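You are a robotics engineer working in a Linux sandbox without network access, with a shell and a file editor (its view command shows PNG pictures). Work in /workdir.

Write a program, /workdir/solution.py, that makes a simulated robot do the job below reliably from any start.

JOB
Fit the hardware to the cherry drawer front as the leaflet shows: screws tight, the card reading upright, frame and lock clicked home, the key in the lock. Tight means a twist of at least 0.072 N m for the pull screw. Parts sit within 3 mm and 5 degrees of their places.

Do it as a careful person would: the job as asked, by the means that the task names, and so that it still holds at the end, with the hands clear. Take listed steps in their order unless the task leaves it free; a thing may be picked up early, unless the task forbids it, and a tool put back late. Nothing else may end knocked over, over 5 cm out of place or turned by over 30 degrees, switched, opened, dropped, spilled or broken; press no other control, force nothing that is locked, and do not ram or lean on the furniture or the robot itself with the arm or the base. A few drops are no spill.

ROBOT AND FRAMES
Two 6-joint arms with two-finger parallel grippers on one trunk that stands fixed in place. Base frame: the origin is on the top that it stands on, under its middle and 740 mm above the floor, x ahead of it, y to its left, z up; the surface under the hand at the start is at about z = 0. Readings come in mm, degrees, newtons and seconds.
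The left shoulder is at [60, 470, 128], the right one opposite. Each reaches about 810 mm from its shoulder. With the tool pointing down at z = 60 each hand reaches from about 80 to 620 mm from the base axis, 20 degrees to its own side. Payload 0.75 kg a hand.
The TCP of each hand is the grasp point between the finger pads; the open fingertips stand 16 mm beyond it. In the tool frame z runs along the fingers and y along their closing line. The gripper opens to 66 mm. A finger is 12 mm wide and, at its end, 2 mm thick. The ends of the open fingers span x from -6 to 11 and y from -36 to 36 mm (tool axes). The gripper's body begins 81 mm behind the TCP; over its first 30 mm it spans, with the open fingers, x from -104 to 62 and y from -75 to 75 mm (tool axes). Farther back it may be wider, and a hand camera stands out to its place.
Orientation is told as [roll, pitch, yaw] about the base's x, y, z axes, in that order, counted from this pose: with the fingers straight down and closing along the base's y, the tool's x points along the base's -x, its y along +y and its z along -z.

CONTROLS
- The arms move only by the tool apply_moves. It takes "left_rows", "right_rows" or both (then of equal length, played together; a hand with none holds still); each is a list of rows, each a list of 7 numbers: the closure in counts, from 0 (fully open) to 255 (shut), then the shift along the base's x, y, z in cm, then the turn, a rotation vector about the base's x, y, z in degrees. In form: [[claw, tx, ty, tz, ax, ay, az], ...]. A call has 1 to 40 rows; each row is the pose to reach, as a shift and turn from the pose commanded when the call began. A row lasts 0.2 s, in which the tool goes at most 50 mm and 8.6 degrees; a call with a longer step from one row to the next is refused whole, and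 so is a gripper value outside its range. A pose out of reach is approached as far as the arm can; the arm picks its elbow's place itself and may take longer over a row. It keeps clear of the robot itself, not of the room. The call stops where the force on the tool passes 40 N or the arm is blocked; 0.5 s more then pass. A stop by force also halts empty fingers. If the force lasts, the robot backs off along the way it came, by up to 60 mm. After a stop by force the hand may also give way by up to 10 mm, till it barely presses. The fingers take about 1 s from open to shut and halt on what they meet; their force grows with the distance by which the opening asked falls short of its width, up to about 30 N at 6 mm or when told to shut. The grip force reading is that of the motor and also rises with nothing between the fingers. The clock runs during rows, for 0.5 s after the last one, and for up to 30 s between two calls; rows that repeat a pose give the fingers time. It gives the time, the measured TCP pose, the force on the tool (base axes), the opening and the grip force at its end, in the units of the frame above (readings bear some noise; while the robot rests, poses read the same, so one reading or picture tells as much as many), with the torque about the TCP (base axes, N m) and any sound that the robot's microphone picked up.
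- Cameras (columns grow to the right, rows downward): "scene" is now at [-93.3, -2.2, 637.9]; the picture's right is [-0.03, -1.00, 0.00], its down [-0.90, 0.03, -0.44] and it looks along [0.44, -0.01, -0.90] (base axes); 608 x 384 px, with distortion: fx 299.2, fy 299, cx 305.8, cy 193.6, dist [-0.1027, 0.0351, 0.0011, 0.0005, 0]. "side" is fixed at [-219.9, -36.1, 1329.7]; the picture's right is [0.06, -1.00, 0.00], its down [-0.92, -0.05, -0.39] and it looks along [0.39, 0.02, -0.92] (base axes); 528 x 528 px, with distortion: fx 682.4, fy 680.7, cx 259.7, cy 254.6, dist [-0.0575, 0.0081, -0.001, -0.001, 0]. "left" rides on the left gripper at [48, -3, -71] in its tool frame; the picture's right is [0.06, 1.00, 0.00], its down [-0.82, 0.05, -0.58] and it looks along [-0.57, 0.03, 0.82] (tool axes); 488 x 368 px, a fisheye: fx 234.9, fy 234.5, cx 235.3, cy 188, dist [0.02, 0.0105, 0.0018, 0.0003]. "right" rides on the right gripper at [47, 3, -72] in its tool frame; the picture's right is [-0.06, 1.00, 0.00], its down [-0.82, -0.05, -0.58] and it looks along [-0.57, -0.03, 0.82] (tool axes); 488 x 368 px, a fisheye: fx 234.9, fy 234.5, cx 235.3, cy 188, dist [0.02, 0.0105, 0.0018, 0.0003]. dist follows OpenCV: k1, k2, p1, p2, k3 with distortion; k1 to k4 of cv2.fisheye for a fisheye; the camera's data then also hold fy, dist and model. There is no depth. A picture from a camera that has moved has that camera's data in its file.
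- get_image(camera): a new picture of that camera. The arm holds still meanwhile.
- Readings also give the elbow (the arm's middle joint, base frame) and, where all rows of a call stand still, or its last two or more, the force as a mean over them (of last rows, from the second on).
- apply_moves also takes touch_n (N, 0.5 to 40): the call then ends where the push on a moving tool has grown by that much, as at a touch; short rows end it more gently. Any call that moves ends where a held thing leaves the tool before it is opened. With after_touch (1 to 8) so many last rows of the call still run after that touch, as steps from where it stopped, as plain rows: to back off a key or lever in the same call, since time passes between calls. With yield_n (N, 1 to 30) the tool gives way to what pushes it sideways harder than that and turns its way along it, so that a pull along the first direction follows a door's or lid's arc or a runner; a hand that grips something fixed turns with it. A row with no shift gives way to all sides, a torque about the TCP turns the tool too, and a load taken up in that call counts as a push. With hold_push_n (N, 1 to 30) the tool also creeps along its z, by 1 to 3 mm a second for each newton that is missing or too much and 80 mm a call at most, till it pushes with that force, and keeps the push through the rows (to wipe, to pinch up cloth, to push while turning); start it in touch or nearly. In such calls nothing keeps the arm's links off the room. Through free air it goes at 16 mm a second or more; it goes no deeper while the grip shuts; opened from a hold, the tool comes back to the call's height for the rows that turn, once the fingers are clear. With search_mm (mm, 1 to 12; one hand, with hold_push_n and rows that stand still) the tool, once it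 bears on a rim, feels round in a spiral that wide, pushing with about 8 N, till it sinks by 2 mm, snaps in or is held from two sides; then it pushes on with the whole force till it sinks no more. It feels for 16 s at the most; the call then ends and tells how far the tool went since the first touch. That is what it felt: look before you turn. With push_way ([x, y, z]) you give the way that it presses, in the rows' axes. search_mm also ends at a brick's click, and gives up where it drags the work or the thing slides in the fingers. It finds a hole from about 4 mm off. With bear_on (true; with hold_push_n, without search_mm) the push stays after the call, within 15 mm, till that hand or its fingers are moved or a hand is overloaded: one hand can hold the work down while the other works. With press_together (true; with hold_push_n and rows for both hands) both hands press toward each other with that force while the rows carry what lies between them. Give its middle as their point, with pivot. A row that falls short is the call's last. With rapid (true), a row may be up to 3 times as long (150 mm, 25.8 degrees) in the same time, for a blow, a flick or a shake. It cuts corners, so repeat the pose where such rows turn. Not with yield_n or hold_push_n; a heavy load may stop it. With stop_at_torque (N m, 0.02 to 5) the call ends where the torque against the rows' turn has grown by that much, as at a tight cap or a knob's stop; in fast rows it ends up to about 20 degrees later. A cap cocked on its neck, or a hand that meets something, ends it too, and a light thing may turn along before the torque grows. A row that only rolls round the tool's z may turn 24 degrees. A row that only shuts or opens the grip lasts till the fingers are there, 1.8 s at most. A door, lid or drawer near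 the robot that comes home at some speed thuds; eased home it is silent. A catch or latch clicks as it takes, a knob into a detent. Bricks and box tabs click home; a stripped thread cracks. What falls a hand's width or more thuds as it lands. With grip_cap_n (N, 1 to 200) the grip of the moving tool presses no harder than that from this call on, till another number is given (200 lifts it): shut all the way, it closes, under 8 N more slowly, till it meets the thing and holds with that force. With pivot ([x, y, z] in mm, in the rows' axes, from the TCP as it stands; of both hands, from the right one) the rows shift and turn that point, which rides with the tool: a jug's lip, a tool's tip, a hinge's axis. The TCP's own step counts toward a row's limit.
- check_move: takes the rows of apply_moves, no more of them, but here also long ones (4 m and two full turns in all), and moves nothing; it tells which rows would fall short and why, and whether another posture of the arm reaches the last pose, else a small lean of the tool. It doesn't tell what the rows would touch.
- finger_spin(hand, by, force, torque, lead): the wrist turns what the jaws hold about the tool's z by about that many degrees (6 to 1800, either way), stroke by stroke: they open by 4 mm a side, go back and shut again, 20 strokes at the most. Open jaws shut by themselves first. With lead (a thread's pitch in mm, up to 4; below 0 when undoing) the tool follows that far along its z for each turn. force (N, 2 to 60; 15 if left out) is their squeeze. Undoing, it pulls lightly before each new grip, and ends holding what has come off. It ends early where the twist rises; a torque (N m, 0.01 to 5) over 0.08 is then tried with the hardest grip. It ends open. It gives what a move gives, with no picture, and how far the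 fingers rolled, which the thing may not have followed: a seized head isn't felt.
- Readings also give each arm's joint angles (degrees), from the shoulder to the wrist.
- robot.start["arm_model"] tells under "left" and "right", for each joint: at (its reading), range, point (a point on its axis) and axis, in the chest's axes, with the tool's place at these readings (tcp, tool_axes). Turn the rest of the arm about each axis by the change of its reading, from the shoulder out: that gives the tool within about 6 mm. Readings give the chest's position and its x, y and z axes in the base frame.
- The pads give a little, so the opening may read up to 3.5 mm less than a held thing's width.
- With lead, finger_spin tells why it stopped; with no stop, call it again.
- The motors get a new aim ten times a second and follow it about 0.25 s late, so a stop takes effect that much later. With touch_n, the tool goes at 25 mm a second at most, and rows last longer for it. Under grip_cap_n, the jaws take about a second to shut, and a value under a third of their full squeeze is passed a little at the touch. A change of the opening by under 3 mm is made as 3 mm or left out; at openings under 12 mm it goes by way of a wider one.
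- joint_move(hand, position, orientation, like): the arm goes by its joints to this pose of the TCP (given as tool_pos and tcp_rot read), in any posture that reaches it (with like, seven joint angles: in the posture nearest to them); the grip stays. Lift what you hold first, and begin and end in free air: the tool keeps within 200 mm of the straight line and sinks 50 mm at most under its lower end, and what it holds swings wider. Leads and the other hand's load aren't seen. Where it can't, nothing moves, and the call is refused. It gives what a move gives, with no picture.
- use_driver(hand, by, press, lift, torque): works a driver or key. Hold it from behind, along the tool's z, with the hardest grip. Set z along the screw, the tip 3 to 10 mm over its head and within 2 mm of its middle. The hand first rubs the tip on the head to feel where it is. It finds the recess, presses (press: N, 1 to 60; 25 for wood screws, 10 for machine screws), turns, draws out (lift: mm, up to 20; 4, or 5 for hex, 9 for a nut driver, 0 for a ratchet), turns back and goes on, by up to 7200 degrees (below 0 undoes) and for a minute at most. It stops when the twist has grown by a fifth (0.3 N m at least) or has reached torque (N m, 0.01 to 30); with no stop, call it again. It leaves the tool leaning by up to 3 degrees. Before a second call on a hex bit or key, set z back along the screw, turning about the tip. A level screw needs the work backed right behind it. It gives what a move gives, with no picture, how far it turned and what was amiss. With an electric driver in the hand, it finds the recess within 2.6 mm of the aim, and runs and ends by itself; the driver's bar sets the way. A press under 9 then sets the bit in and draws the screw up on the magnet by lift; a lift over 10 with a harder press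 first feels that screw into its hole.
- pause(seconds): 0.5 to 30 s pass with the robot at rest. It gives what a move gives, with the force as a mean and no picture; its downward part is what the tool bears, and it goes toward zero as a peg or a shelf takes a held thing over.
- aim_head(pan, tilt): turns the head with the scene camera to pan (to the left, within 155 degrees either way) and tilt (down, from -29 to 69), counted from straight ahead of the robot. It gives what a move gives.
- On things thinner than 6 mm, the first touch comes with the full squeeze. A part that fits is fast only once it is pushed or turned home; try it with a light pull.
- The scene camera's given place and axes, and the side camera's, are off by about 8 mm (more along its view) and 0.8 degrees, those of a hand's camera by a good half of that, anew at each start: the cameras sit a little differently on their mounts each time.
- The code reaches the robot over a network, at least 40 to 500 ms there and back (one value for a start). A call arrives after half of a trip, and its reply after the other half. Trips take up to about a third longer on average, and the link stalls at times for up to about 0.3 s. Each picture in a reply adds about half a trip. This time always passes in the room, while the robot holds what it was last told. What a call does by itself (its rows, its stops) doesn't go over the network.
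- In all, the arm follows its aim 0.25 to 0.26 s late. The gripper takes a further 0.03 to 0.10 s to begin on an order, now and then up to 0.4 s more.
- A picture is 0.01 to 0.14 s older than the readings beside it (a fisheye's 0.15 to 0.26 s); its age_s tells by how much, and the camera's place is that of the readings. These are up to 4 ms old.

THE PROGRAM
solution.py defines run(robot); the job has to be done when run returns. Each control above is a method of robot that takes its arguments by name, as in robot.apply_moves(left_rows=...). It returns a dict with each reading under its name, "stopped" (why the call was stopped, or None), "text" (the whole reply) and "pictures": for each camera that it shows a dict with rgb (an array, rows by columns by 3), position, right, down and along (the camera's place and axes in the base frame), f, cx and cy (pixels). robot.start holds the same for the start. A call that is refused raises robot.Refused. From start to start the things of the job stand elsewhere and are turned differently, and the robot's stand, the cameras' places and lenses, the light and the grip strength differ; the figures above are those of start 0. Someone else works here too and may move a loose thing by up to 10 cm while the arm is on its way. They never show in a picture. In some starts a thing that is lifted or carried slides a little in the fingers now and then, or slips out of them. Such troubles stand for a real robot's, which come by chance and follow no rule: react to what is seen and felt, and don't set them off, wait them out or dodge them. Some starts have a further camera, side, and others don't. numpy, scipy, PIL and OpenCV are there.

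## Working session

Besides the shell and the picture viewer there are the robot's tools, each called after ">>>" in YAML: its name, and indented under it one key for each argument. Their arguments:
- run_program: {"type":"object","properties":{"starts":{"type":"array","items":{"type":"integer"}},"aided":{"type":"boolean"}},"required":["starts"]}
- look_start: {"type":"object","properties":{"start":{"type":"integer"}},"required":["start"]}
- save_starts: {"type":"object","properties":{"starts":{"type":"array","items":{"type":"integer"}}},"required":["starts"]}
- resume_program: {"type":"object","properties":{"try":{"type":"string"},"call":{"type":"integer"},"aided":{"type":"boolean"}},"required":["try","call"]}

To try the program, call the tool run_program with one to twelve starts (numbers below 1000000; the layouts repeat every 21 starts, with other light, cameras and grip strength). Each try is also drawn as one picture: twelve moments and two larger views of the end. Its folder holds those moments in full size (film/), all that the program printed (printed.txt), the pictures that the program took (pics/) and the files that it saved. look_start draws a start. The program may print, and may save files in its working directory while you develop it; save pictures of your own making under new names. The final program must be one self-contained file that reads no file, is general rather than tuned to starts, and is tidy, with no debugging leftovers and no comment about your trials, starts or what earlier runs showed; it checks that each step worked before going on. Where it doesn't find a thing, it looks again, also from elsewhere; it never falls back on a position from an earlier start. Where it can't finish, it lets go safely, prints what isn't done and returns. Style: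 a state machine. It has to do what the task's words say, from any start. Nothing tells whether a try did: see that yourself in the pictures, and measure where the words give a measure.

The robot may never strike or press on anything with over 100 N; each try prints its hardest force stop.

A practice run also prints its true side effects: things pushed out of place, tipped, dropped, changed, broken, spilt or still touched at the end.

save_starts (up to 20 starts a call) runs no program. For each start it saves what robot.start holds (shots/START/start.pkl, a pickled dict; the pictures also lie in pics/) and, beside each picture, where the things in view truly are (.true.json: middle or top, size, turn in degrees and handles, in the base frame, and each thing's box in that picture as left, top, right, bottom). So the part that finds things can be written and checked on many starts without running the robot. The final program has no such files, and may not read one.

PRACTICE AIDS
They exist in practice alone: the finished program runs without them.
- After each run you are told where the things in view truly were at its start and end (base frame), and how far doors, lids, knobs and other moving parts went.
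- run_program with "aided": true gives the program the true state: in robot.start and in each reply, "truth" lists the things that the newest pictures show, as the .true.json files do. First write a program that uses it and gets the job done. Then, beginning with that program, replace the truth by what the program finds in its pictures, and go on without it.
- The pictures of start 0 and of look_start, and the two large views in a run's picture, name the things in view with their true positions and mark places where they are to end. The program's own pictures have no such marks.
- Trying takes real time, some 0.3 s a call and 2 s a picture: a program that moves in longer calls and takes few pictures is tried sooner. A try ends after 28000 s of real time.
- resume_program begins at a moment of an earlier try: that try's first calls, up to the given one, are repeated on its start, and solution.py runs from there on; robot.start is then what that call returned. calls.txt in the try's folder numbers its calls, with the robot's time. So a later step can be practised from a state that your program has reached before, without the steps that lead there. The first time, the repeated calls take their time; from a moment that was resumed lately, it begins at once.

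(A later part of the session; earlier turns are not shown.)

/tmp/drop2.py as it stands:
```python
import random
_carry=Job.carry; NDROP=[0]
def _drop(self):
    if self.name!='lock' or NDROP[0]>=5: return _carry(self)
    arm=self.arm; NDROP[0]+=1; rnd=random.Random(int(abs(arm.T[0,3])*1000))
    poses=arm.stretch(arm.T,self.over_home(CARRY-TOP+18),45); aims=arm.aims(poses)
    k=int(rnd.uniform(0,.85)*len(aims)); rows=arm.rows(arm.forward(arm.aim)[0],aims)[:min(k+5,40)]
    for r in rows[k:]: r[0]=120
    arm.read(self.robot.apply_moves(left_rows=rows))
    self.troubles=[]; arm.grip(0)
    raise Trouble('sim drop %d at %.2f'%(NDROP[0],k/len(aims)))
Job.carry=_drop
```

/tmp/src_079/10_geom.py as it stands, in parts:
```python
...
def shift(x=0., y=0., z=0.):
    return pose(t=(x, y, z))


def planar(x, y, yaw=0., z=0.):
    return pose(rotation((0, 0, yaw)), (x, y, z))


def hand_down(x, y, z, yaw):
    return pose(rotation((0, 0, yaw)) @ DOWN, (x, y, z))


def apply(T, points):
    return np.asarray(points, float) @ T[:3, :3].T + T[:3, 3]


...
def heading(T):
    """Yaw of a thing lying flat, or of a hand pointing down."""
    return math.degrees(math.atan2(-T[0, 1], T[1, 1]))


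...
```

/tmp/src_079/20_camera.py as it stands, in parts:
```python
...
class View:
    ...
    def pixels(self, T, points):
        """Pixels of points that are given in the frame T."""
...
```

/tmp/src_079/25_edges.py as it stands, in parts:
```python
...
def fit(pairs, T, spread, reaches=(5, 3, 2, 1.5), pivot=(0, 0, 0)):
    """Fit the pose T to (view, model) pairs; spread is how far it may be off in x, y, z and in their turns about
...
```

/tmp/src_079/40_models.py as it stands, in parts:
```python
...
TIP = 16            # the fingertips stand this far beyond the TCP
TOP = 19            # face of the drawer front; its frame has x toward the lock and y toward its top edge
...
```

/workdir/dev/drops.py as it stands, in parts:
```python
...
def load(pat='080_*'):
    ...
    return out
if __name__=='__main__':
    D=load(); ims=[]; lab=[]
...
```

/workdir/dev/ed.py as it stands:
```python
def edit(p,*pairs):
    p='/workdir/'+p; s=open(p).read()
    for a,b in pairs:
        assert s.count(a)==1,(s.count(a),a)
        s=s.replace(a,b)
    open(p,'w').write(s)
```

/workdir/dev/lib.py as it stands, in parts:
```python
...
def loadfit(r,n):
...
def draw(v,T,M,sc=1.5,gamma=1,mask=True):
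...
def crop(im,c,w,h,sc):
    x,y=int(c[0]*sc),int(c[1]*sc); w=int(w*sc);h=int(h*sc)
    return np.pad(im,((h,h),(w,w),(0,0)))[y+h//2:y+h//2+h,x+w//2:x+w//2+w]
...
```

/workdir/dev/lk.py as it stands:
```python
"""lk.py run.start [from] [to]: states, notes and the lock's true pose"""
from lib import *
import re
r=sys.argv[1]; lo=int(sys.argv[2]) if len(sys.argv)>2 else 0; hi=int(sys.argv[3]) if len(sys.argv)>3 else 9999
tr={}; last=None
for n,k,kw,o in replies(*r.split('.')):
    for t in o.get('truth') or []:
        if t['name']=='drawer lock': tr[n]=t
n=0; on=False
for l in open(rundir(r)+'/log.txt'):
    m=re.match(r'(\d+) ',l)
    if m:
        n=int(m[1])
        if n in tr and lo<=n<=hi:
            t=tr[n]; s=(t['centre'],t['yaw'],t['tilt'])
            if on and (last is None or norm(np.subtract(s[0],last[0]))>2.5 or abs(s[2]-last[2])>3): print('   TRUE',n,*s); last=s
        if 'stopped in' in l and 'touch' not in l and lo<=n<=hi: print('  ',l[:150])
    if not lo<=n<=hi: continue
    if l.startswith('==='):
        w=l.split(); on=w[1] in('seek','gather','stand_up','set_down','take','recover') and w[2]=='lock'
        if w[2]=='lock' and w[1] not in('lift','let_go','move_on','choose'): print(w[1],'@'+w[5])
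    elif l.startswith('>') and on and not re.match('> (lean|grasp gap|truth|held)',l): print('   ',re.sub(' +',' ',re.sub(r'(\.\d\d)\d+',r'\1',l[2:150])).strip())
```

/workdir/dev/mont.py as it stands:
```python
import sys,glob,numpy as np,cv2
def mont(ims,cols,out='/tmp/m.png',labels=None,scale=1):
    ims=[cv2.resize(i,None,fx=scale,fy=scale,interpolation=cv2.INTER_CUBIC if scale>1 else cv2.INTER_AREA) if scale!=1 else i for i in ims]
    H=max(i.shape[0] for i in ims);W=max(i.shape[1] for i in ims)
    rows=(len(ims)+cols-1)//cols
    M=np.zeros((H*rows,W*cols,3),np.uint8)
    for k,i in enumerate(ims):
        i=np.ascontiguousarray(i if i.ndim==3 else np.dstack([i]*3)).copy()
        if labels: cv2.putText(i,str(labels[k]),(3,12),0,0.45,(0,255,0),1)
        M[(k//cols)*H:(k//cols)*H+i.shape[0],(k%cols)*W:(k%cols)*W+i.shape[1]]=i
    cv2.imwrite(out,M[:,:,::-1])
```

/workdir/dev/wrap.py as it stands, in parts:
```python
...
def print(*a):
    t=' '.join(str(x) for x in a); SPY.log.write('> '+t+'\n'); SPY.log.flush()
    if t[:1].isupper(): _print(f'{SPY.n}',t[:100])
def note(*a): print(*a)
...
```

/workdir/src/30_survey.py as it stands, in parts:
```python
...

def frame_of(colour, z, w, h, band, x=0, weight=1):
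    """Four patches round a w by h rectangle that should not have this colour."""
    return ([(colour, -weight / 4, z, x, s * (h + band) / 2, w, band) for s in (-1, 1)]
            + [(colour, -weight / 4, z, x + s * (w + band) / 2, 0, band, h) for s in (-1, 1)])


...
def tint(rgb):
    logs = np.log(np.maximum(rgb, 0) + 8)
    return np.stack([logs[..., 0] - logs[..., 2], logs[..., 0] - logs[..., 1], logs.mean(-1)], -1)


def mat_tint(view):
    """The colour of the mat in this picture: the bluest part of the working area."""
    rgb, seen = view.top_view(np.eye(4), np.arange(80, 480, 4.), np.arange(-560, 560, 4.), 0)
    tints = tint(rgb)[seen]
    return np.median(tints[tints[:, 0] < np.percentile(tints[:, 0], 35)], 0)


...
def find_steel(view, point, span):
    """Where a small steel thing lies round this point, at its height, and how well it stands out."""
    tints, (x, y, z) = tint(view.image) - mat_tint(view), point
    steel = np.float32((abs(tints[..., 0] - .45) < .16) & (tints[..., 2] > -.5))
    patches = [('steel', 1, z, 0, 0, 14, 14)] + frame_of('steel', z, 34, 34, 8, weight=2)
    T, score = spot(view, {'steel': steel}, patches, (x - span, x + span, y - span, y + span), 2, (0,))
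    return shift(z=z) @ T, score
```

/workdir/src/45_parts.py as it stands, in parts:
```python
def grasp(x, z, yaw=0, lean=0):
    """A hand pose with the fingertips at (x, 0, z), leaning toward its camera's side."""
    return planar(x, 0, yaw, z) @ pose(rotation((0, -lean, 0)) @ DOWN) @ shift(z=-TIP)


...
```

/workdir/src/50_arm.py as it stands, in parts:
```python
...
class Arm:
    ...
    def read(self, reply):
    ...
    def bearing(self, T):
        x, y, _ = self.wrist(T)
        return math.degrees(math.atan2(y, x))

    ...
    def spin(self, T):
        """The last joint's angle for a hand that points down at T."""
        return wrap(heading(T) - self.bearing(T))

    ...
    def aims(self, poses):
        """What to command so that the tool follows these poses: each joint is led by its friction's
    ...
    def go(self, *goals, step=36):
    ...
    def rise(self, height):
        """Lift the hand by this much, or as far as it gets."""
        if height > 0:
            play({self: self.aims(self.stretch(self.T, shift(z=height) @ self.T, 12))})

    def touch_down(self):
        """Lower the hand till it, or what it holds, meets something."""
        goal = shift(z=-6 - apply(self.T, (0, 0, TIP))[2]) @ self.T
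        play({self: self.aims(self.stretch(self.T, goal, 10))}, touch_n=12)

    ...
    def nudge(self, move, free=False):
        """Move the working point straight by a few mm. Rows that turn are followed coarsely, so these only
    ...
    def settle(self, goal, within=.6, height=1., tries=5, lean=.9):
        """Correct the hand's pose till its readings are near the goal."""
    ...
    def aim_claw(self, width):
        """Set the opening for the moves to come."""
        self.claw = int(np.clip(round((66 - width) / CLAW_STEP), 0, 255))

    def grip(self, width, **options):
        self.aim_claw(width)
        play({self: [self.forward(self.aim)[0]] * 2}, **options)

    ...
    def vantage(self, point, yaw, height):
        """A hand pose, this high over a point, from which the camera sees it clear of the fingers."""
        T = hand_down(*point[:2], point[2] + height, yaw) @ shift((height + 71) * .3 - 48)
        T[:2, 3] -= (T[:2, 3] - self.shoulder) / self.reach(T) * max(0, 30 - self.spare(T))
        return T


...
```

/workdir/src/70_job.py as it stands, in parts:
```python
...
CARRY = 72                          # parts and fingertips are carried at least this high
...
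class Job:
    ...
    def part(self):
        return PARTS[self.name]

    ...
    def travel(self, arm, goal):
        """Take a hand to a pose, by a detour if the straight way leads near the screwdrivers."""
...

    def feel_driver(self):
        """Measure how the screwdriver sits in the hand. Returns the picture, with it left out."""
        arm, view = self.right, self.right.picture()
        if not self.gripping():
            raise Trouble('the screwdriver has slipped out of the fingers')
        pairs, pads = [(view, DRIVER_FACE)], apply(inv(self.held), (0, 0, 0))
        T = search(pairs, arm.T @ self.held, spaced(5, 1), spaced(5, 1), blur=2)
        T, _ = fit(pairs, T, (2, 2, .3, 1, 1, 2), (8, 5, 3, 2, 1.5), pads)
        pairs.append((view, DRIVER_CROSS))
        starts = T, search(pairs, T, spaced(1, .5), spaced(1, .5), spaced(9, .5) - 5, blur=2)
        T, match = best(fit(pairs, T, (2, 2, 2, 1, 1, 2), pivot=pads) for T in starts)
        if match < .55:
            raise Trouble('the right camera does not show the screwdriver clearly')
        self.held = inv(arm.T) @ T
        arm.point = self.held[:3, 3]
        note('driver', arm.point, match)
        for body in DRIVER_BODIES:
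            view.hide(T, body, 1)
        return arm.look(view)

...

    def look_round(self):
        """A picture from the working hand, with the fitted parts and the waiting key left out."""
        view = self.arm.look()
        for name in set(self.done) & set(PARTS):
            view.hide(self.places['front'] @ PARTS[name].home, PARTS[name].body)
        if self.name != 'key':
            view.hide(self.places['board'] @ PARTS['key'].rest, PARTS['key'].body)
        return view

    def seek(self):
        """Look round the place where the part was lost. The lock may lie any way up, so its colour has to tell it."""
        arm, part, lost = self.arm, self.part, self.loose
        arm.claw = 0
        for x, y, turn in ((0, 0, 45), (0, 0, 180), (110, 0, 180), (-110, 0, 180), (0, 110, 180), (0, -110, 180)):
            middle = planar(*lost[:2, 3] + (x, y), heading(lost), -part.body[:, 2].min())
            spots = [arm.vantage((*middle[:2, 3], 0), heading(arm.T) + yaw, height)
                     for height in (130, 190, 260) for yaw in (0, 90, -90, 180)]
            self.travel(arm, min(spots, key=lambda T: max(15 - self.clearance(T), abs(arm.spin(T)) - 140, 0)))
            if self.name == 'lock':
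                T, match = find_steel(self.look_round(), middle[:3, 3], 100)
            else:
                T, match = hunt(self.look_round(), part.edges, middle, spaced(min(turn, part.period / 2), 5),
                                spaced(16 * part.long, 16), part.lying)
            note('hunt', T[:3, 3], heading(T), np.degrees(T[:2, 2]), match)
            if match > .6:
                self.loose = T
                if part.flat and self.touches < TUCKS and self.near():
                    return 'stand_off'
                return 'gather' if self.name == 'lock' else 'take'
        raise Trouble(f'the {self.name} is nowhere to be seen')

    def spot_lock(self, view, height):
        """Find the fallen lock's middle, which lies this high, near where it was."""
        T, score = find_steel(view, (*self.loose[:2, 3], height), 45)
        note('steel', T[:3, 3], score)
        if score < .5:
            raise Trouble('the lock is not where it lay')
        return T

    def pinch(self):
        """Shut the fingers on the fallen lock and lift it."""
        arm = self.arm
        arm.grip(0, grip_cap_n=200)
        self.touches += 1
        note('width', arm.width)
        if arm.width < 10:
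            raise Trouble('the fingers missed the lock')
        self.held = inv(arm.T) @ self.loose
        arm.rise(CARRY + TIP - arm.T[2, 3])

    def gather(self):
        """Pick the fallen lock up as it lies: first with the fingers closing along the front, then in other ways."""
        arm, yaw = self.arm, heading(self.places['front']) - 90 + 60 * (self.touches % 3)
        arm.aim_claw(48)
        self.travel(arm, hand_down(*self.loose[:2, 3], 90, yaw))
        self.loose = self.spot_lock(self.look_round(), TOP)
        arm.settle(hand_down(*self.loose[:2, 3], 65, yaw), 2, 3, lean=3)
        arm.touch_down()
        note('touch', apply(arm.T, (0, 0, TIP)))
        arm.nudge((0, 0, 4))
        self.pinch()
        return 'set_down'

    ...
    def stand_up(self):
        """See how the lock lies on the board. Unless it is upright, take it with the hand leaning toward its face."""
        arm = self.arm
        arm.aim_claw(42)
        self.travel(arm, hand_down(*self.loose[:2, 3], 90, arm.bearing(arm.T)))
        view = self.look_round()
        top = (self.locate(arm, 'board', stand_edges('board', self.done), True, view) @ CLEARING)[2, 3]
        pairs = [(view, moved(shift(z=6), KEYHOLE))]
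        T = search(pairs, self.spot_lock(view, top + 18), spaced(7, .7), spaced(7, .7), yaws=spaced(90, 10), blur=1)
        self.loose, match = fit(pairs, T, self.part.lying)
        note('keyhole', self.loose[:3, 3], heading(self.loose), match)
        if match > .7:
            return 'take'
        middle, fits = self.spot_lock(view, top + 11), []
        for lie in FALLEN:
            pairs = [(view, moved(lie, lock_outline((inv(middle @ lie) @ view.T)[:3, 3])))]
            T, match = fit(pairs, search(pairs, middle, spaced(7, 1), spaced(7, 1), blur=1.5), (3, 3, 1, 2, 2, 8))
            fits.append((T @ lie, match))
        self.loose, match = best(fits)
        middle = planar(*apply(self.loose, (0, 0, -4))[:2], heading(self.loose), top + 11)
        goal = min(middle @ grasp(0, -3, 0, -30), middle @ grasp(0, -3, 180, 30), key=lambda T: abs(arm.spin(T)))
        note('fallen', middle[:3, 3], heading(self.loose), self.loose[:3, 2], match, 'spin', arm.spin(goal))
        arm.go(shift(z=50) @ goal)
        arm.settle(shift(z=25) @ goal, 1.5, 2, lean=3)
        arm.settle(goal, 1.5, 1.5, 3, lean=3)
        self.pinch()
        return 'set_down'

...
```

```bash
cd /workdir && python3 dev/lk.py 83.99 | cut -c1-110 | grep -v "grasp\|steel"
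```

```text
seek @561
   TRUE 562 [220.0, 336.0, 22.0] -84.0 51
    hunt [223.51 330.31 18. ] -0.0 [0. 0.] 0.99
gather @563
    touch [226.69 330.09 15.7 ]
    width 21.9
   TRUE 570 [222.0, 335.0, 74.0] -78.0 53
set_down @570
   TRUE 571 [375.0, 294.0, 57.0] -117.0 53
   TRUE 572 [378.0, 295.0, 30.0] -113.0 57
    touch -0.05 [ 1.05 -0.17 11.69]
   TRUE 573 [381.0, 299.0, 27.0] -72.0 82
stand_up @574
    keyhole [379.39 300.15 32.29] 57.62 0.44
    fallen [387.43 295.41 25.3 ] 47.69 [0.66 0.73 0.17] 0.56 spin 62.24
   TRUE 579 [383.0, 297.0, 27.0] -74.0 82
   TRUE 580 [389.0, 293.0, 28.0] -51.0 89
    width 20.2
   TRUE 581 [391.0, 284.0, 26.0] -52.0 76
   581 920.8 apply_moves [] l [392.9, 300.8, 79.0] [-0.6, 26.0, 46.7] F[0.6, -0.6, -0.5] w0.0 g26.0 stopped in
set_down @581
   TRUE 583 [395.0, 278.0, 26.0] -59.0 77
    touch 40.0 [-0.49 -0.61 -0.52]
   TRUE 584 [408.0, 258.0, 27.0] 17.0 82
stand_up @585
    keyhole [417.06 250.93 32.65] -89.95 0.7
    fallen [412.66 250.67 25.65] -164.34 [-0.95 -0.26 0.19] 0.70 spin 62.35
   TRUE 592 [406.0, 260.0, 27.0] -34.0 81
    width 22.3
   TRUE 593 [405.0, 259.0, 73.0] -38.0 83
set_down @593
   TRUE 594 [384.0, 291.0, 70.0] -106.0 153
   TRUE 595 [386.0, 292.0, 30.0] -109.0 168
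    touch -40.0 [ 0. 0.11 -3.61]
   TRUE 596 [386.0, 294.0, 28.0] -110.0 180
stand_up @597
    keyhole [382.37 294.12 32.18] -38.92 0.44
    fallen [392.79 290.66 25.19] 0.69 [ 0.03 0. -1. ] 0.52 spin 23.81
    width 17.8
   TRUE 606 [386.0, 292.0, 74.0] -109.0 180
set_down @606
   TRUE 607 [384.0, 291.0, 56.0] 143.0 110
   TRUE 608 [387.0, 293.0, 27.0] 150.0 80
    touch 40.0 [2.7 2.8 6.7]
   TRUE 609 [391.0, 292.0, 26.0] 151.0 76
stand_up @610
    keyhole [386.15 281.12 32.58] -11.86 0.83
take @612
    Trouble in take: the lock is not where it lay
recover @614
seek @616
    hunt [398.15 289.12 18. ] -0.0 [0. 0.] 1.0
gather @618
    touch [394.17 285.38 15.1 ]
   TRUE 625 [389.0, 289.0, 28.0] 156.0 90
    width 23.1
   TRUE 626 [390.0, 288.0, 81.0] 156.0 89
set_down @626
   TRUE 627 [377.0, 295.0, 60.0] 57.0 89
   TRUE 628 [375.0, 298.0, 28.0] 58.0 88
    touch -1.06 [-2.46 2.1 6.13]
   TRUE 629 [377.0, 298.0, 26.0] 58.0 76
stand_up @630
    keyhole [374.24 300.41 32.33] 77.97 0.38
    fallen [380.62 293.49 25.33] 149.92 [-0.84 0.49 0.25] 0.84 spin 0.64
   TRUE 639 [379.0, 304.0, 27.0] 59.0 78
    width 21.1
   TRUE 640 [377.0, 303.0, 74.0] 59.0 78
set_down @640
   TRUE 641 [385.0, 293.0, 69.0] 159.0 11
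   TRUE 642 [385.0, 293.0, 29.0] 158.0 8
    touch -40.0 [-0.35 1.97 -2.23]
   TRUE 643 [386.0, 294.0, 28.0] 155.0 0
stand_up @644
    keyhole [391.52 290.34 32.56] -22.01 1.0
take @646
    width 22.3
carry @667
recover @669
   TRUE 670 [382.0, 87.0, 10.0] -177.0 76
seek @671
    hunt [381.6 77.09 18. ] -0.0 [0. 0.] 0.97
gather @673
    touch [382.54 75.92 -2.2 ]
    width 18.0
   TRUE 680 [382.0, 85.0, 75.0] -174.0 82
set_down @680
   TRUE 681 [378.0, 299.0, 59.0] 148.0 82
   TRUE 682 [375.0, 299.0, 27.0] 148.0 77
    touch 0.25 [-4.67 -0.46 5.24]
stand_up @684
    keyhole [384.26 290.02 32.25] 40.47 0.44
    fallen [380.98 295.84 25.25] 60.20 [0.49 0.85 0.19] 0.74 spin 73.68
   TRUE 690 [382.0, 293.0, 27.0] 135.0 80
    width 22.6
   TRUE 691 [381.0, 293.0, 79.0] 134.0 80
set_down @691
   TRUE 692 [387.0, 287.0, 57.0] -23.0 23
   TRUE 694 [386.0, 287.0, 30.0] -22.0 22
    touch 40.0 [ 1.19 0.54 11.73]
   TRUE 695 [391.0, 286.0, 28.0] -25.0 0
stand_up @696
    keyhole [397.02 282.68 32.59] -22.50 1.0
take @698
    width 22.3
carry @714
recover @716
   TRUE 717 [397.0, 297.0, 26.0] -23.0 76
seek @718
    hunt [438.05 61.36 18. ] -0.0 [0. 0.] 0.09
    hunt [440.05 61.36 18. ] -0.0 [0. 0.] 0.12
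    hunt [590.05 35.36 18. ] -0.0 [0. 0.] 0.74
gather @724
    Trouble in gather: the lock is not where it lay
recover @726
seek @728
    hunt [672.05 117.36 18. ] -0.0 [0. 0.] 0.99
gather @730
   733 1229.2 apply_moves [] l [663.7, 138.2, 71.4] [25.9, -14.9, -87.3] F[-17.6, 9.7, -1.0] w48.0 g0.0 stoppe
   734 1230.6 apply_moves [] l [663.7, 123.3, 75.0] [27.9, -17.7, -88.2] F[24.8, -15.3, 3.1] w45.0 g0.1 stoppe
   735 1231.7 apply_moves [] l [666.7, 125.0, 76.0] [28.3, -16.8, -88.8] F[19.7, -13.2, 7.0] w47.1 g0.0 stoppe
    Trouble in gather: the left arm was stopped: stopped in row 3 (left hand): the force on the tool passed it
recover @735
seek @737
    hunt [661.05 138.36 18. ] -0.0 [0. 0.] 0.63
gather @739
    touch [684.81 116.66 44.19]
    width 0.0
    Trouble in gather: the fingers missed the lock
recover @751
seek @753
    hunt [660.05 113.36 18. ] -0.0 [0. 0.] 0.70
gather @755
```

```bash
cd /workdir && cat > dev/su.py <<'EOF'
"""stand_up views: best outline fit"""
from lib import *
import re
def cases(pats):
    out=[]
    for f in sorted(sum((glob.glob(f'/workdir/runs/{p}/log.txt') for p in pats),[])):
        r=re.sub(r'.*/0*(\d+)_start(\d+)/.*',r'\1.\2',f); cur=None
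        for l in open(f):
            if l.startswith('==='):
                cur=dict(r=r,call=int(l.split()[5]),fits=[]) if l.split()[1]=='stand_up' else None
                if cur: out.append(cur)
            m=re.match(r' +fit(\d+) stand_up match (\S+)',l)
            if m and cur: cur['fits'].append((int(m[1]),float(m[2])))
    return [c for c in out if c['fits']]
if __name__=='__main__':
    ims=[]; lab=[]
    for c in cases(sys.argv[1:]):
        n,m=max(c['fits'][1:] or c['fits'],key=lambda x:x[1]); pairs,T,sp,T2,m=loadfit(c['r'],n); v,M=pairs[0]
        ims.append(crop(draw(v,T2,M,2.5,.8,False),v.pixels(T2,(0,0,0)),70,70,2.5).copy()); lab.append('%s@%d %.2f k%.2f'%(c['r'],c['call'],m,c['fits'][0][1]))
    mont(ims,8,labels=lab)
EOF
python3 dev/su.py '083_*'; python3 - <<'EOF'
import glob,json,numpy as np
P=[]
for f in glob.glob('/workdir/shots/*/pics/*.true.json'):
    d=json.load(open(f)); L=d if isinstance(d,list) else d.get('things',d.get('truth',[]))
    for t in L:
        if 'leaflet' in t['name']: P.append(t['centre']+t['size'])
P=np.array(P); print(len(P),P.min(0),P.max(0))
EOF
```

```text
16 [ 661. -137.  133.  420.  193.  265.] [716. -13. 133. 420. 193. 265.]
```

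View /tmp/m.png

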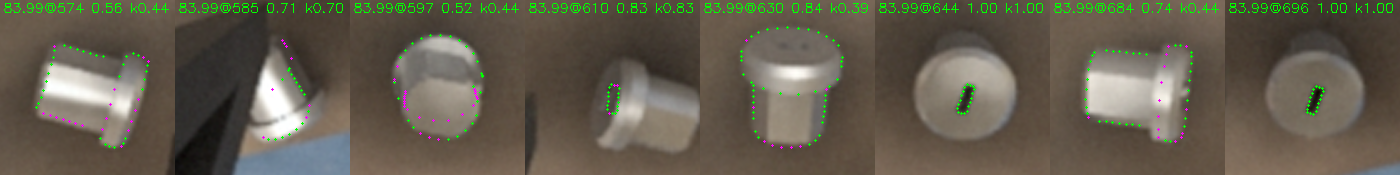

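```bash
cd /workdir && python3 - <<'EOF'
exec(open('dev/ed.py').read())
edit('src/30_survey.py',
('''    tints, (x, y, z) = tint(view.image) - mat_tint(view), point
''','''    tints, (x, y, z) = tint(view.image), point
    seen = tints[view.hidden == 0]
    tints = tints - np.median(seen[seen[:, 0] <= np.percentile(seen[:, 0], 12)], 0)
'''),
('''(x - span, x + span, y - span, y + span), 2, (0,))''','''(x - span, min(x + span, FAR), y - span, y + span), 2, (0,))'''),
('''

def frame_of(''','''
FAR = 540       # small things are not sought beyond this x, where the leaflet stands


def frame_of('''))
edit('src/70_job.py',
('''        """Shut the fingers on the fallen lock and lift it."""
        arm = self.arm
        arm.grip(0''','''        """Lower the open fingers round the fallen lock, nearly to what it lies on, and lift it."""
        arm = self.arm
        arm.touch_down()
        note('touch', apply(arm.T, (0, 0, TIP)))
        arm.nudge((0, 0, 3.5))
        arm.grip(0'''),
('''        arm.rise(CARRY + TIP - arm.T[2, 3])

    def gather''','''        arm.go(shift(z=CARRY + TIP - arm.T[2, 3]) @ arm.T, step=20)

    def gather'''),
('''        arm.aim_claw(48)
        self.travel(arm, hand_down(*self.loose[:2, 3], 90, yaw))
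        self.loose = self.spot_lock(self.look_round(), TOP)
        arm.settle(hand_down(*self.loose[:2, 3], 65, yaw), 2, 3, lean=3)
        arm.touch_down()
        note('touch', apply(arm.T, (0, 0, TIP)))
        arm.nudge((0, 0, 4))
''','''        self.loose = self.spot_lock(self.look_down(yaw), TOP)
        arm.aim_claw(48)
        arm.settle(hand_down(*self.loose[:2, 3], 65, yaw), 2, 3, lean=3)
'''),
('''        arm.aim_claw(42)
        self.travel(arm, hand_down(*self.loose[:2, 3], 90, arm.bearing(arm.T)))
        view = self.look_round()
''','''        view = self.look_down(arm.bearing(arm.T))
'''),
('''        if match > .7:
            return 'take\'''','''        if match > .9:
            return 'take\''''),
('''        middle = planar(*apply(self.loose, (0, 0, -4))[:2], heading(self.loose), top + 11)
        goal = min(middle @ grasp(0, -3, 0, -30), middle @ grasp(0, -3, 180, 30), key=lambda T: abs(arm.spin(T)))
''','''        middle = planar(*apply(self.loose, (0, 0, -4))[:2], heading(self.loose), top)
        goal = min(middle @ grasp(-3, 30, 0, -30), middle @ grasp(-3, 30, 180, 30), key=lambda T: abs(arm.spin(T)))
'''),
('''        arm.go(shift(z=50) @ goal)
        arm.settle(shift(z=25) @ goal, 1.5, 2, lean=3)
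        arm.settle(goal, 1.5, 1.5, 3, lean=3)
''','''        arm.aim_claw(42)
        arm.go(shift(z=25) @ goal)
        arm.settle(goal, 1.5, 3, lean=3)
'''),
('''    def spot_lock(''','''    def look_down(self, yaw):
        """Such a picture from close over the loose part."""
        self.arm.claw = 0
        self.travel(self.arm, self.arm.vantage((*self.loose[:2, 3], TOP), yaw, 75))
        return self.look_round()

    def spot_lock('''))
s=open('src/70_job.py').read()
# helpers go to the looking section
a=s.index('    def look_round(self):'); b=s.index('    def seek(self):'); h1=s[a:b]; s=s[:a]+s[b:]
a=s.index('    def look_down(self'); b=s.index('    def pinch(self):'); h2=s[a:b]; s=s[:a]+s[b:]
a=s.index('    def feel_driver(self):'); s=s[:a]+h1+h2+s[a:]
open('src/70_job.py','w').write(s)
EOF
python3 - <<'EOF'
s=open('/tmp/drop2.py').read().replace("self.troubles=[]; arm.grip(0)","self.troubles=[]; self.loose=aims[k]@self.held; self.held=None").replace('>=5','>=4')
open('/tmp/drop2.py','w').write(s)
EOF
cat /tmp/drop2.py | tail -4; sed -n '/def gather/,/def take/p' src/70_job.py; python3 build.py resume=runs/078_start99/state_0559.pkl extra=/tmp/drop2.py stop=choose
```

```text
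    arm.read(self.robot.apply_moves(left_rows=rows))
    self.troubles=[]; self.loose=aims[k]@self.held; self.held=None
    raise Trouble('sim drop %d at %.2f'%(NDROP[0],k/len(aims)))
Job.carry=_drop
    def gather(self):
        """Pick the fallen lock up as it lies: first with the fingers closing along the front, then in other ways."""
        arm, yaw = self.arm, heading(self.places['front']) - 90 + 60 * (self.touches % 3)
        self.loose = self.spot_lock(self.look_down(yaw), TOP)
        arm.aim_claw(48)
        arm.settle(hand_down(*self.loose[:2, 3], 65, yaw), 2, 3, lean=3)
        self.pinch()
        return 'set_down'

    def set_down(self):
        """Put the lock on the board's free spot, as upright as the hand can lean for it."""
        arm, place = self.arm, self.places['board'] @ CLEARING
        lean = np.clip(math.degrees(math.atan2(-self.held[0, 2], -self.held[2, 2])), -40, 40)
        yaw = arm.bearing(place @ grasp(0, 0)) + (90 if lean < -10 else -90)
        high = shift(*place[:2, 3]) @ grasp(0, CARRY, yaw, lean)
        arm.go(high, shift(z=-20) @ high)
        arm.touch_down()
        note('touch', lean, apply(arm.T, (0, 0, TIP)) - place[:3, 3])
        arm.grip(48)
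        self.loose, self.held, arm.point = place, None, np.zeros(3)
        arm.go(high)
        if self.touches > TUCKS:
            raise Trouble('the lock does not stay upright')
        return 'stand_up'

    def stand_up(self):
        """See how the lock lies on the board. Unless it is upright, take it with the hand leaning toward its face."""
        arm = self.arm
        view = self.look_down(arm.bearing(arm.T))
        top = (self.locate(arm, 'board', stand_edges('board', self.done), True, view) @ CLEARING)[2, 3]
        pairs = [(view, moved(shift(z=6), KEYHOLE))]
        T = search(pairs, self.spot_lock(view, top + 18), spaced(7, .7), spaced(7, .7), yaws=spaced(90, 10), blur=1)
        self.loose, match = fit(pairs, T, self.part.lying)
        note('keyhole', self.loose[:3, 3], heading(self.loose), match)
        if match > .9:
            return 'take'
        middle, fits = self.spot_lock(view, top + 11), []
        for lie in FALLEN:
            pairs = [(view, moved(lie, lock_outline((inv(middle @ lie) @ view.T)[:3, 3])))]
            T, match = fit(pairs, search(pairs, middle, spaced(7, 1), spaced(7, 1), blur=1.5), (3, 3, 1, 2, 2, 8))
            fits.append((T @ lie, match))
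        self.loose, match = best(fits)
        middle = planar(*apply(self.loose, (0, 0, -4))[:2], heading(self.loose), top)
        goal = min(middle @ grasp(-3, 30, 0, -30), middle @ grasp(-3, 30, 180, 30), key=lambda T: abs(arm.spin(T)))
        note('fallen', middle[:3, 3], heading(self.loose), self.loose[:3, 2], match, 'spin', arm.spin(goal))
        arm.aim_claw(42)
        arm.go(shift(z=25) @ goal)
        arm.settle(goal, 1.5, 3, lean=3)
        self.pinch()
        return 'set_down'

    def take(self):
```

>>> resume_program:
  try: "078_start99"
  call: 559
  aided: true

```text
start 99: the program ran to its end; ended at 1395 s after 284 calls; force stops 0; side effects: none; picture: runs/084_start99/film.png
truly, at the start (base frame, mm): cherry drawer front middle [318.0, -34.0, 10.0], turned -101.0 degrees; pull backplate middle [287.0, 280.0, 26.0], turned -82.0 degrees; drawer pull middle [402.0, 296.0, 31.0], turned -82.0 degrees; label card middle [176.0, -376.0, 31.0], turned -67.0 degrees; lock ring middle [229.0, 272.0, 26.0], turned -82.0 degrees; drawer key middle [238.0, 213.0, 25.0], turned -82.0 degrees; pull screw middle [235.0, -265.0, 32.0], turned -101.0 degrees; pull screw middle [274.0, -273.0, 32.0], turned -101.0 degrees; card frame middle [348.0, 289.0, 16.0], turned -82.0 degrees; drawer lock middle [221.0, 332.0, 16.0], turned -82.0 degrees; hardware board middle [313.0, 284.0, 14.0], turned -82.0 degrees; screw block middle [255.0, -269.0, 15.0], turned -101.0 degrees; electric cross screwdriver middle [430.0, -343.0, 159.0], turned -107.0 degrees; drawer front leaflet middle [661.0, -48.0, 133.0], turned -105.0 degrees; way bar (green end pushed in: it drives in; red: o middle [425.0, -341.0, 108.0], slid to 5.0 (shut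 -5.0, open 5.0); electric cross screwdriver shaft middle [431.0, -342.0, 55.0], turned to -0.0 degrees (shut 0.0, open 360.0)
truly, at the end (base frame, mm): cherry drawer front middle [272.0, -17.0, 10.0], turned 5.0 degrees; pull backplate middle [275.0, -51.0, 20.0], turned 5.0 degrees; drawer pull middle [276.0, -51.0, 36.0], turned 5.0 degrees; label card middle [270.0, 15.0, 18.0], turned 5.0 degrees; lock ring middle [384.0, 26.0, 20.0], turned 5.0 degrees; drawer key middle [234.0, 216.0, 25.0], turned -83.0 degrees; pull screw middle [215.0, -56.0, 19.0], turned -13.0 degrees; pull screw middle [335.0, -46.0, 19.0], turned 160.0 degrees; card frame middle [269.0, 15.0, 19.0], turned 5.0 degrees; drawer lock middle [384.0, 25.0, 16.0], turned -176.0 degrees; cross screwdriver middle [407.0, -423.0, 101.0], turned -107.0 degrees; electric cross screwdriver middle [430.0, -344.0, 159.0], turned -106.0 degrees; drawer front leaflet middle [661.0, -48.0, 133.0], turned -105.0 degrees; hardware board middle [312.0, 285.0, 14.0], turned -82.0 degrees; way bar (green end pushed in: it drives in; red: o middle [425.0, -342.0, 108.0], slid to 5.0 (shut -5.0, open 5.0); card rest middle [176.0, -376.0, 15.0], turned -67.0 degrees
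truly, parts that move: way bar (green end pushed in: it drives in; red: o slides from -5 (shut) to 5 (open) mm: 5 at the start, 5 to 5 on the way, 5 at the end; electric cross screwdriver shaft turns from 0 (shut) to 360 (open) degrees: -0 at the start, -0 to -0 on the way, -0 at the end
604 Trouble in carry: sim drop 1 at 0.42
640 Trouble in carry: sim drop 2 at 0.26
677 Trouble in carry: sim drop 3 at 0.50
714 Trouble in carry: sim drop 4 at 0.39
739 Trouble in stand_up: the left arm was stopped: stopped in row 6 (left hand): the held thing left the
843 Not done: key
```

```bash
cd /workdir && python3 dev/lk.py 84.99 | cut -c1-110 | grep -v "grasp\|steel\|^recover\|^seek\|touch\|^carry" | tr '\n' '|' | sed 's/  */ /g; s/\.0\b//g; s/|\([a-z]\)/\n\1/g'
```

```text
 TRUE 562 [220, 336, 22] -84 51| hunt [223.51 332.31 18. ] -0 [0. 0.] 1
gather @563| TRUE 569 [219, 336, 22] -84 55| width 22.1| TRUE 570 [220, 336, 76] -76 57
set_down @570| TRUE 571 [377, 296, 56] -114 57| TRUE 572 [378, 296, 30] -113 58| TRUE 573 [382, 300, 27] -72 82
stand_up @574| keyhole [379.54 300.92 32.24] 59.12 0.66| fallen [387.11 296.45 14.24] 48.67 [0.65 0.74 0.2 ] 0.58 spin 63.41| TRUE 581 [386, 295, 27] -64 81| width 21.8| TRUE 582 [386, 295, 87] -64 82
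set_down @582| TRUE 583 [387, 293, 64] 86 14| TRUE 584 [387, 294, 29] 84 11| TRUE 585 [389, 296, 28] 84 0
stand_up @586| keyhole [393.88 292.25 32.44] -91.81 1
take @588| width 22.3| TRUE 605 [383, 183, 12] 123 0| hunt [383.67 176.23 18. ] -0 [0. 0.] 0.98
gather @608| width 20.7| TRUE 615 [382, 185, 73] 125 1
set_down @615| TRUE 616 [380, 297, 58] 87 0| TRUE 617 [379, 299, 28] 87 2
stand_up @619| keyhole [382.93 294.37 32.29] -90.47 1
take @621| width 22.3| TRUE 641 [379, 251, 28] 104 0| hunt [386.7 242.29 18. ] -0 [0. 0.] 0.97
gather @644| width 19.9| TRUE 651 [376, 251, 79] 103 0
set_down @651| TRUE 652 [383, 301, 59] 65 0| TRUE 653 [381, 301, 28] 66 2
stand_up @655| keyhole [385.42 295.88 32.52] 68.45 1
take @657| width 22.3| TRUE 678 [381, 159, 12] 129 0| hunt [383.73 150.66 18. ] -0 [0. 0.] 0.97
gather @681| width 20.2| TRUE 688 [379, 161, 77] 129 2
set_down @688| TRUE 689 [381, 297, 60] 91 3| TRUE 690 [380, 298, 28] 91 2
stand_up @692| keyhole [383.72 293.36 32.25] -89.24 1
take @694| width 22.3| TRUE 715 [368, 173, 10] -172 76| hunt [371.91 161.99 18. ] -0 [0. 0.] 0.99
gather @718| width 22.9| TRUE 725 [370, 173, 78] -172 76
set_down @725| TRUE 726 [381, 297, 58] 150 76| TRUE 727 [380, 298, 26] 150 78
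stand_up @729| keyhole [384.99 288.47 32.19] -0.25 0.55| fallen [383.59 292.73 14.19] -117.09 [-0.45 -0.87 0.19] 0.52 spin -70.94| width 20.6| TRUE 739 [374, 289, 26] 149 76| 739 1214.3 apply_moves [] l [381.4, 286.8, 84.5] [0.6, 34.3, -116.4] F[-0.3, -0.1, 1] w0 g25.6 stopped | Trouble in stand_up: the left arm was stopped: stopped in row 6 (left hand): the held thing left the tool| hunt [372.51 279.44 18. ] -0 [0. 0.] 0.99
gather @743| width 18| TRUE 750 [375, 286, 79] 127 76
set_down @750| TRUE 751 [379, 298, 56] -32 75| TRUE 752 [379, 299, 26] -31 76
stand_up @754| keyhole [387.66 295.5 32.44] -61.35 0.5| fallen [383.99 295.93 14.44] 58.17 [0.51 0.83 0.22] 0.64 spin 72.12| TRUE 761 [389, 293, 27] -37 80| width 21.9| TRUE 762 [387, 293, 82] -37 80
set_down @762| TRUE 763 [385, 290, 65] 160 15| TRUE 765 [386, 289, 30] 160 13| TRUE 766 [389, 288, 28] 150 0
stand_up @767| keyhole [394.55 284.45 32.47] -30.66 1
take @769| width 22.3
insert @790
check @831
press @832|
```

```bash
cd /workdir && ls && ls keep src && wc -l src/*.py && cat /tmp/drop2.py
```

```text
build.py
dev
keep
pics
runs
shots
solution.py
src
start0
keep:
final_077.py

src:
10_geom.py
20_camera.py
25_edges.py
30_survey.py
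40_models.py
45_parts.py
50_arm.py
60_turn.py
70_job.py
   70 src/10_geom.py
   66 src/20_camera.py
  142 src/25_edges.py
   83 src/30_survey.py
   57 src/40_models.py
  162 src/45_parts.py
  319 src/50_arm.py
   48 src/60_turn.py
  851 src/70_job.py
 1798 total
import random
_carry=Job.carry; NDROP=[0]
def _drop(self):
    if self.name!='lock' or NDROP[0]>=4: return _carry(self)
    arm=self.arm; NDROP[0]+=1; rnd=random.Random(int(abs(arm.T[0,3])*1000))
    poses=arm.stretch(arm.T,self.over_home(CARRY-TOP+18),45); aims=arm.aims(poses)
    k=int(rnd.uniform(0,.85)*len(aims)); rows=arm.rows(arm.forward(arm.aim)[0],aims)[:min(k+5,40)]
    for r in rows[k:]: r[0]=120
    arm.read(self.robot.apply_moves(left_rows=rows))
    self.troubles=[]; self.loose=aims[k]@self.held; self.held=None
    raise Trouble('sim drop %d at %.2f'%(NDROP[0],k/len(aims)))
Job.carry=_drop
```

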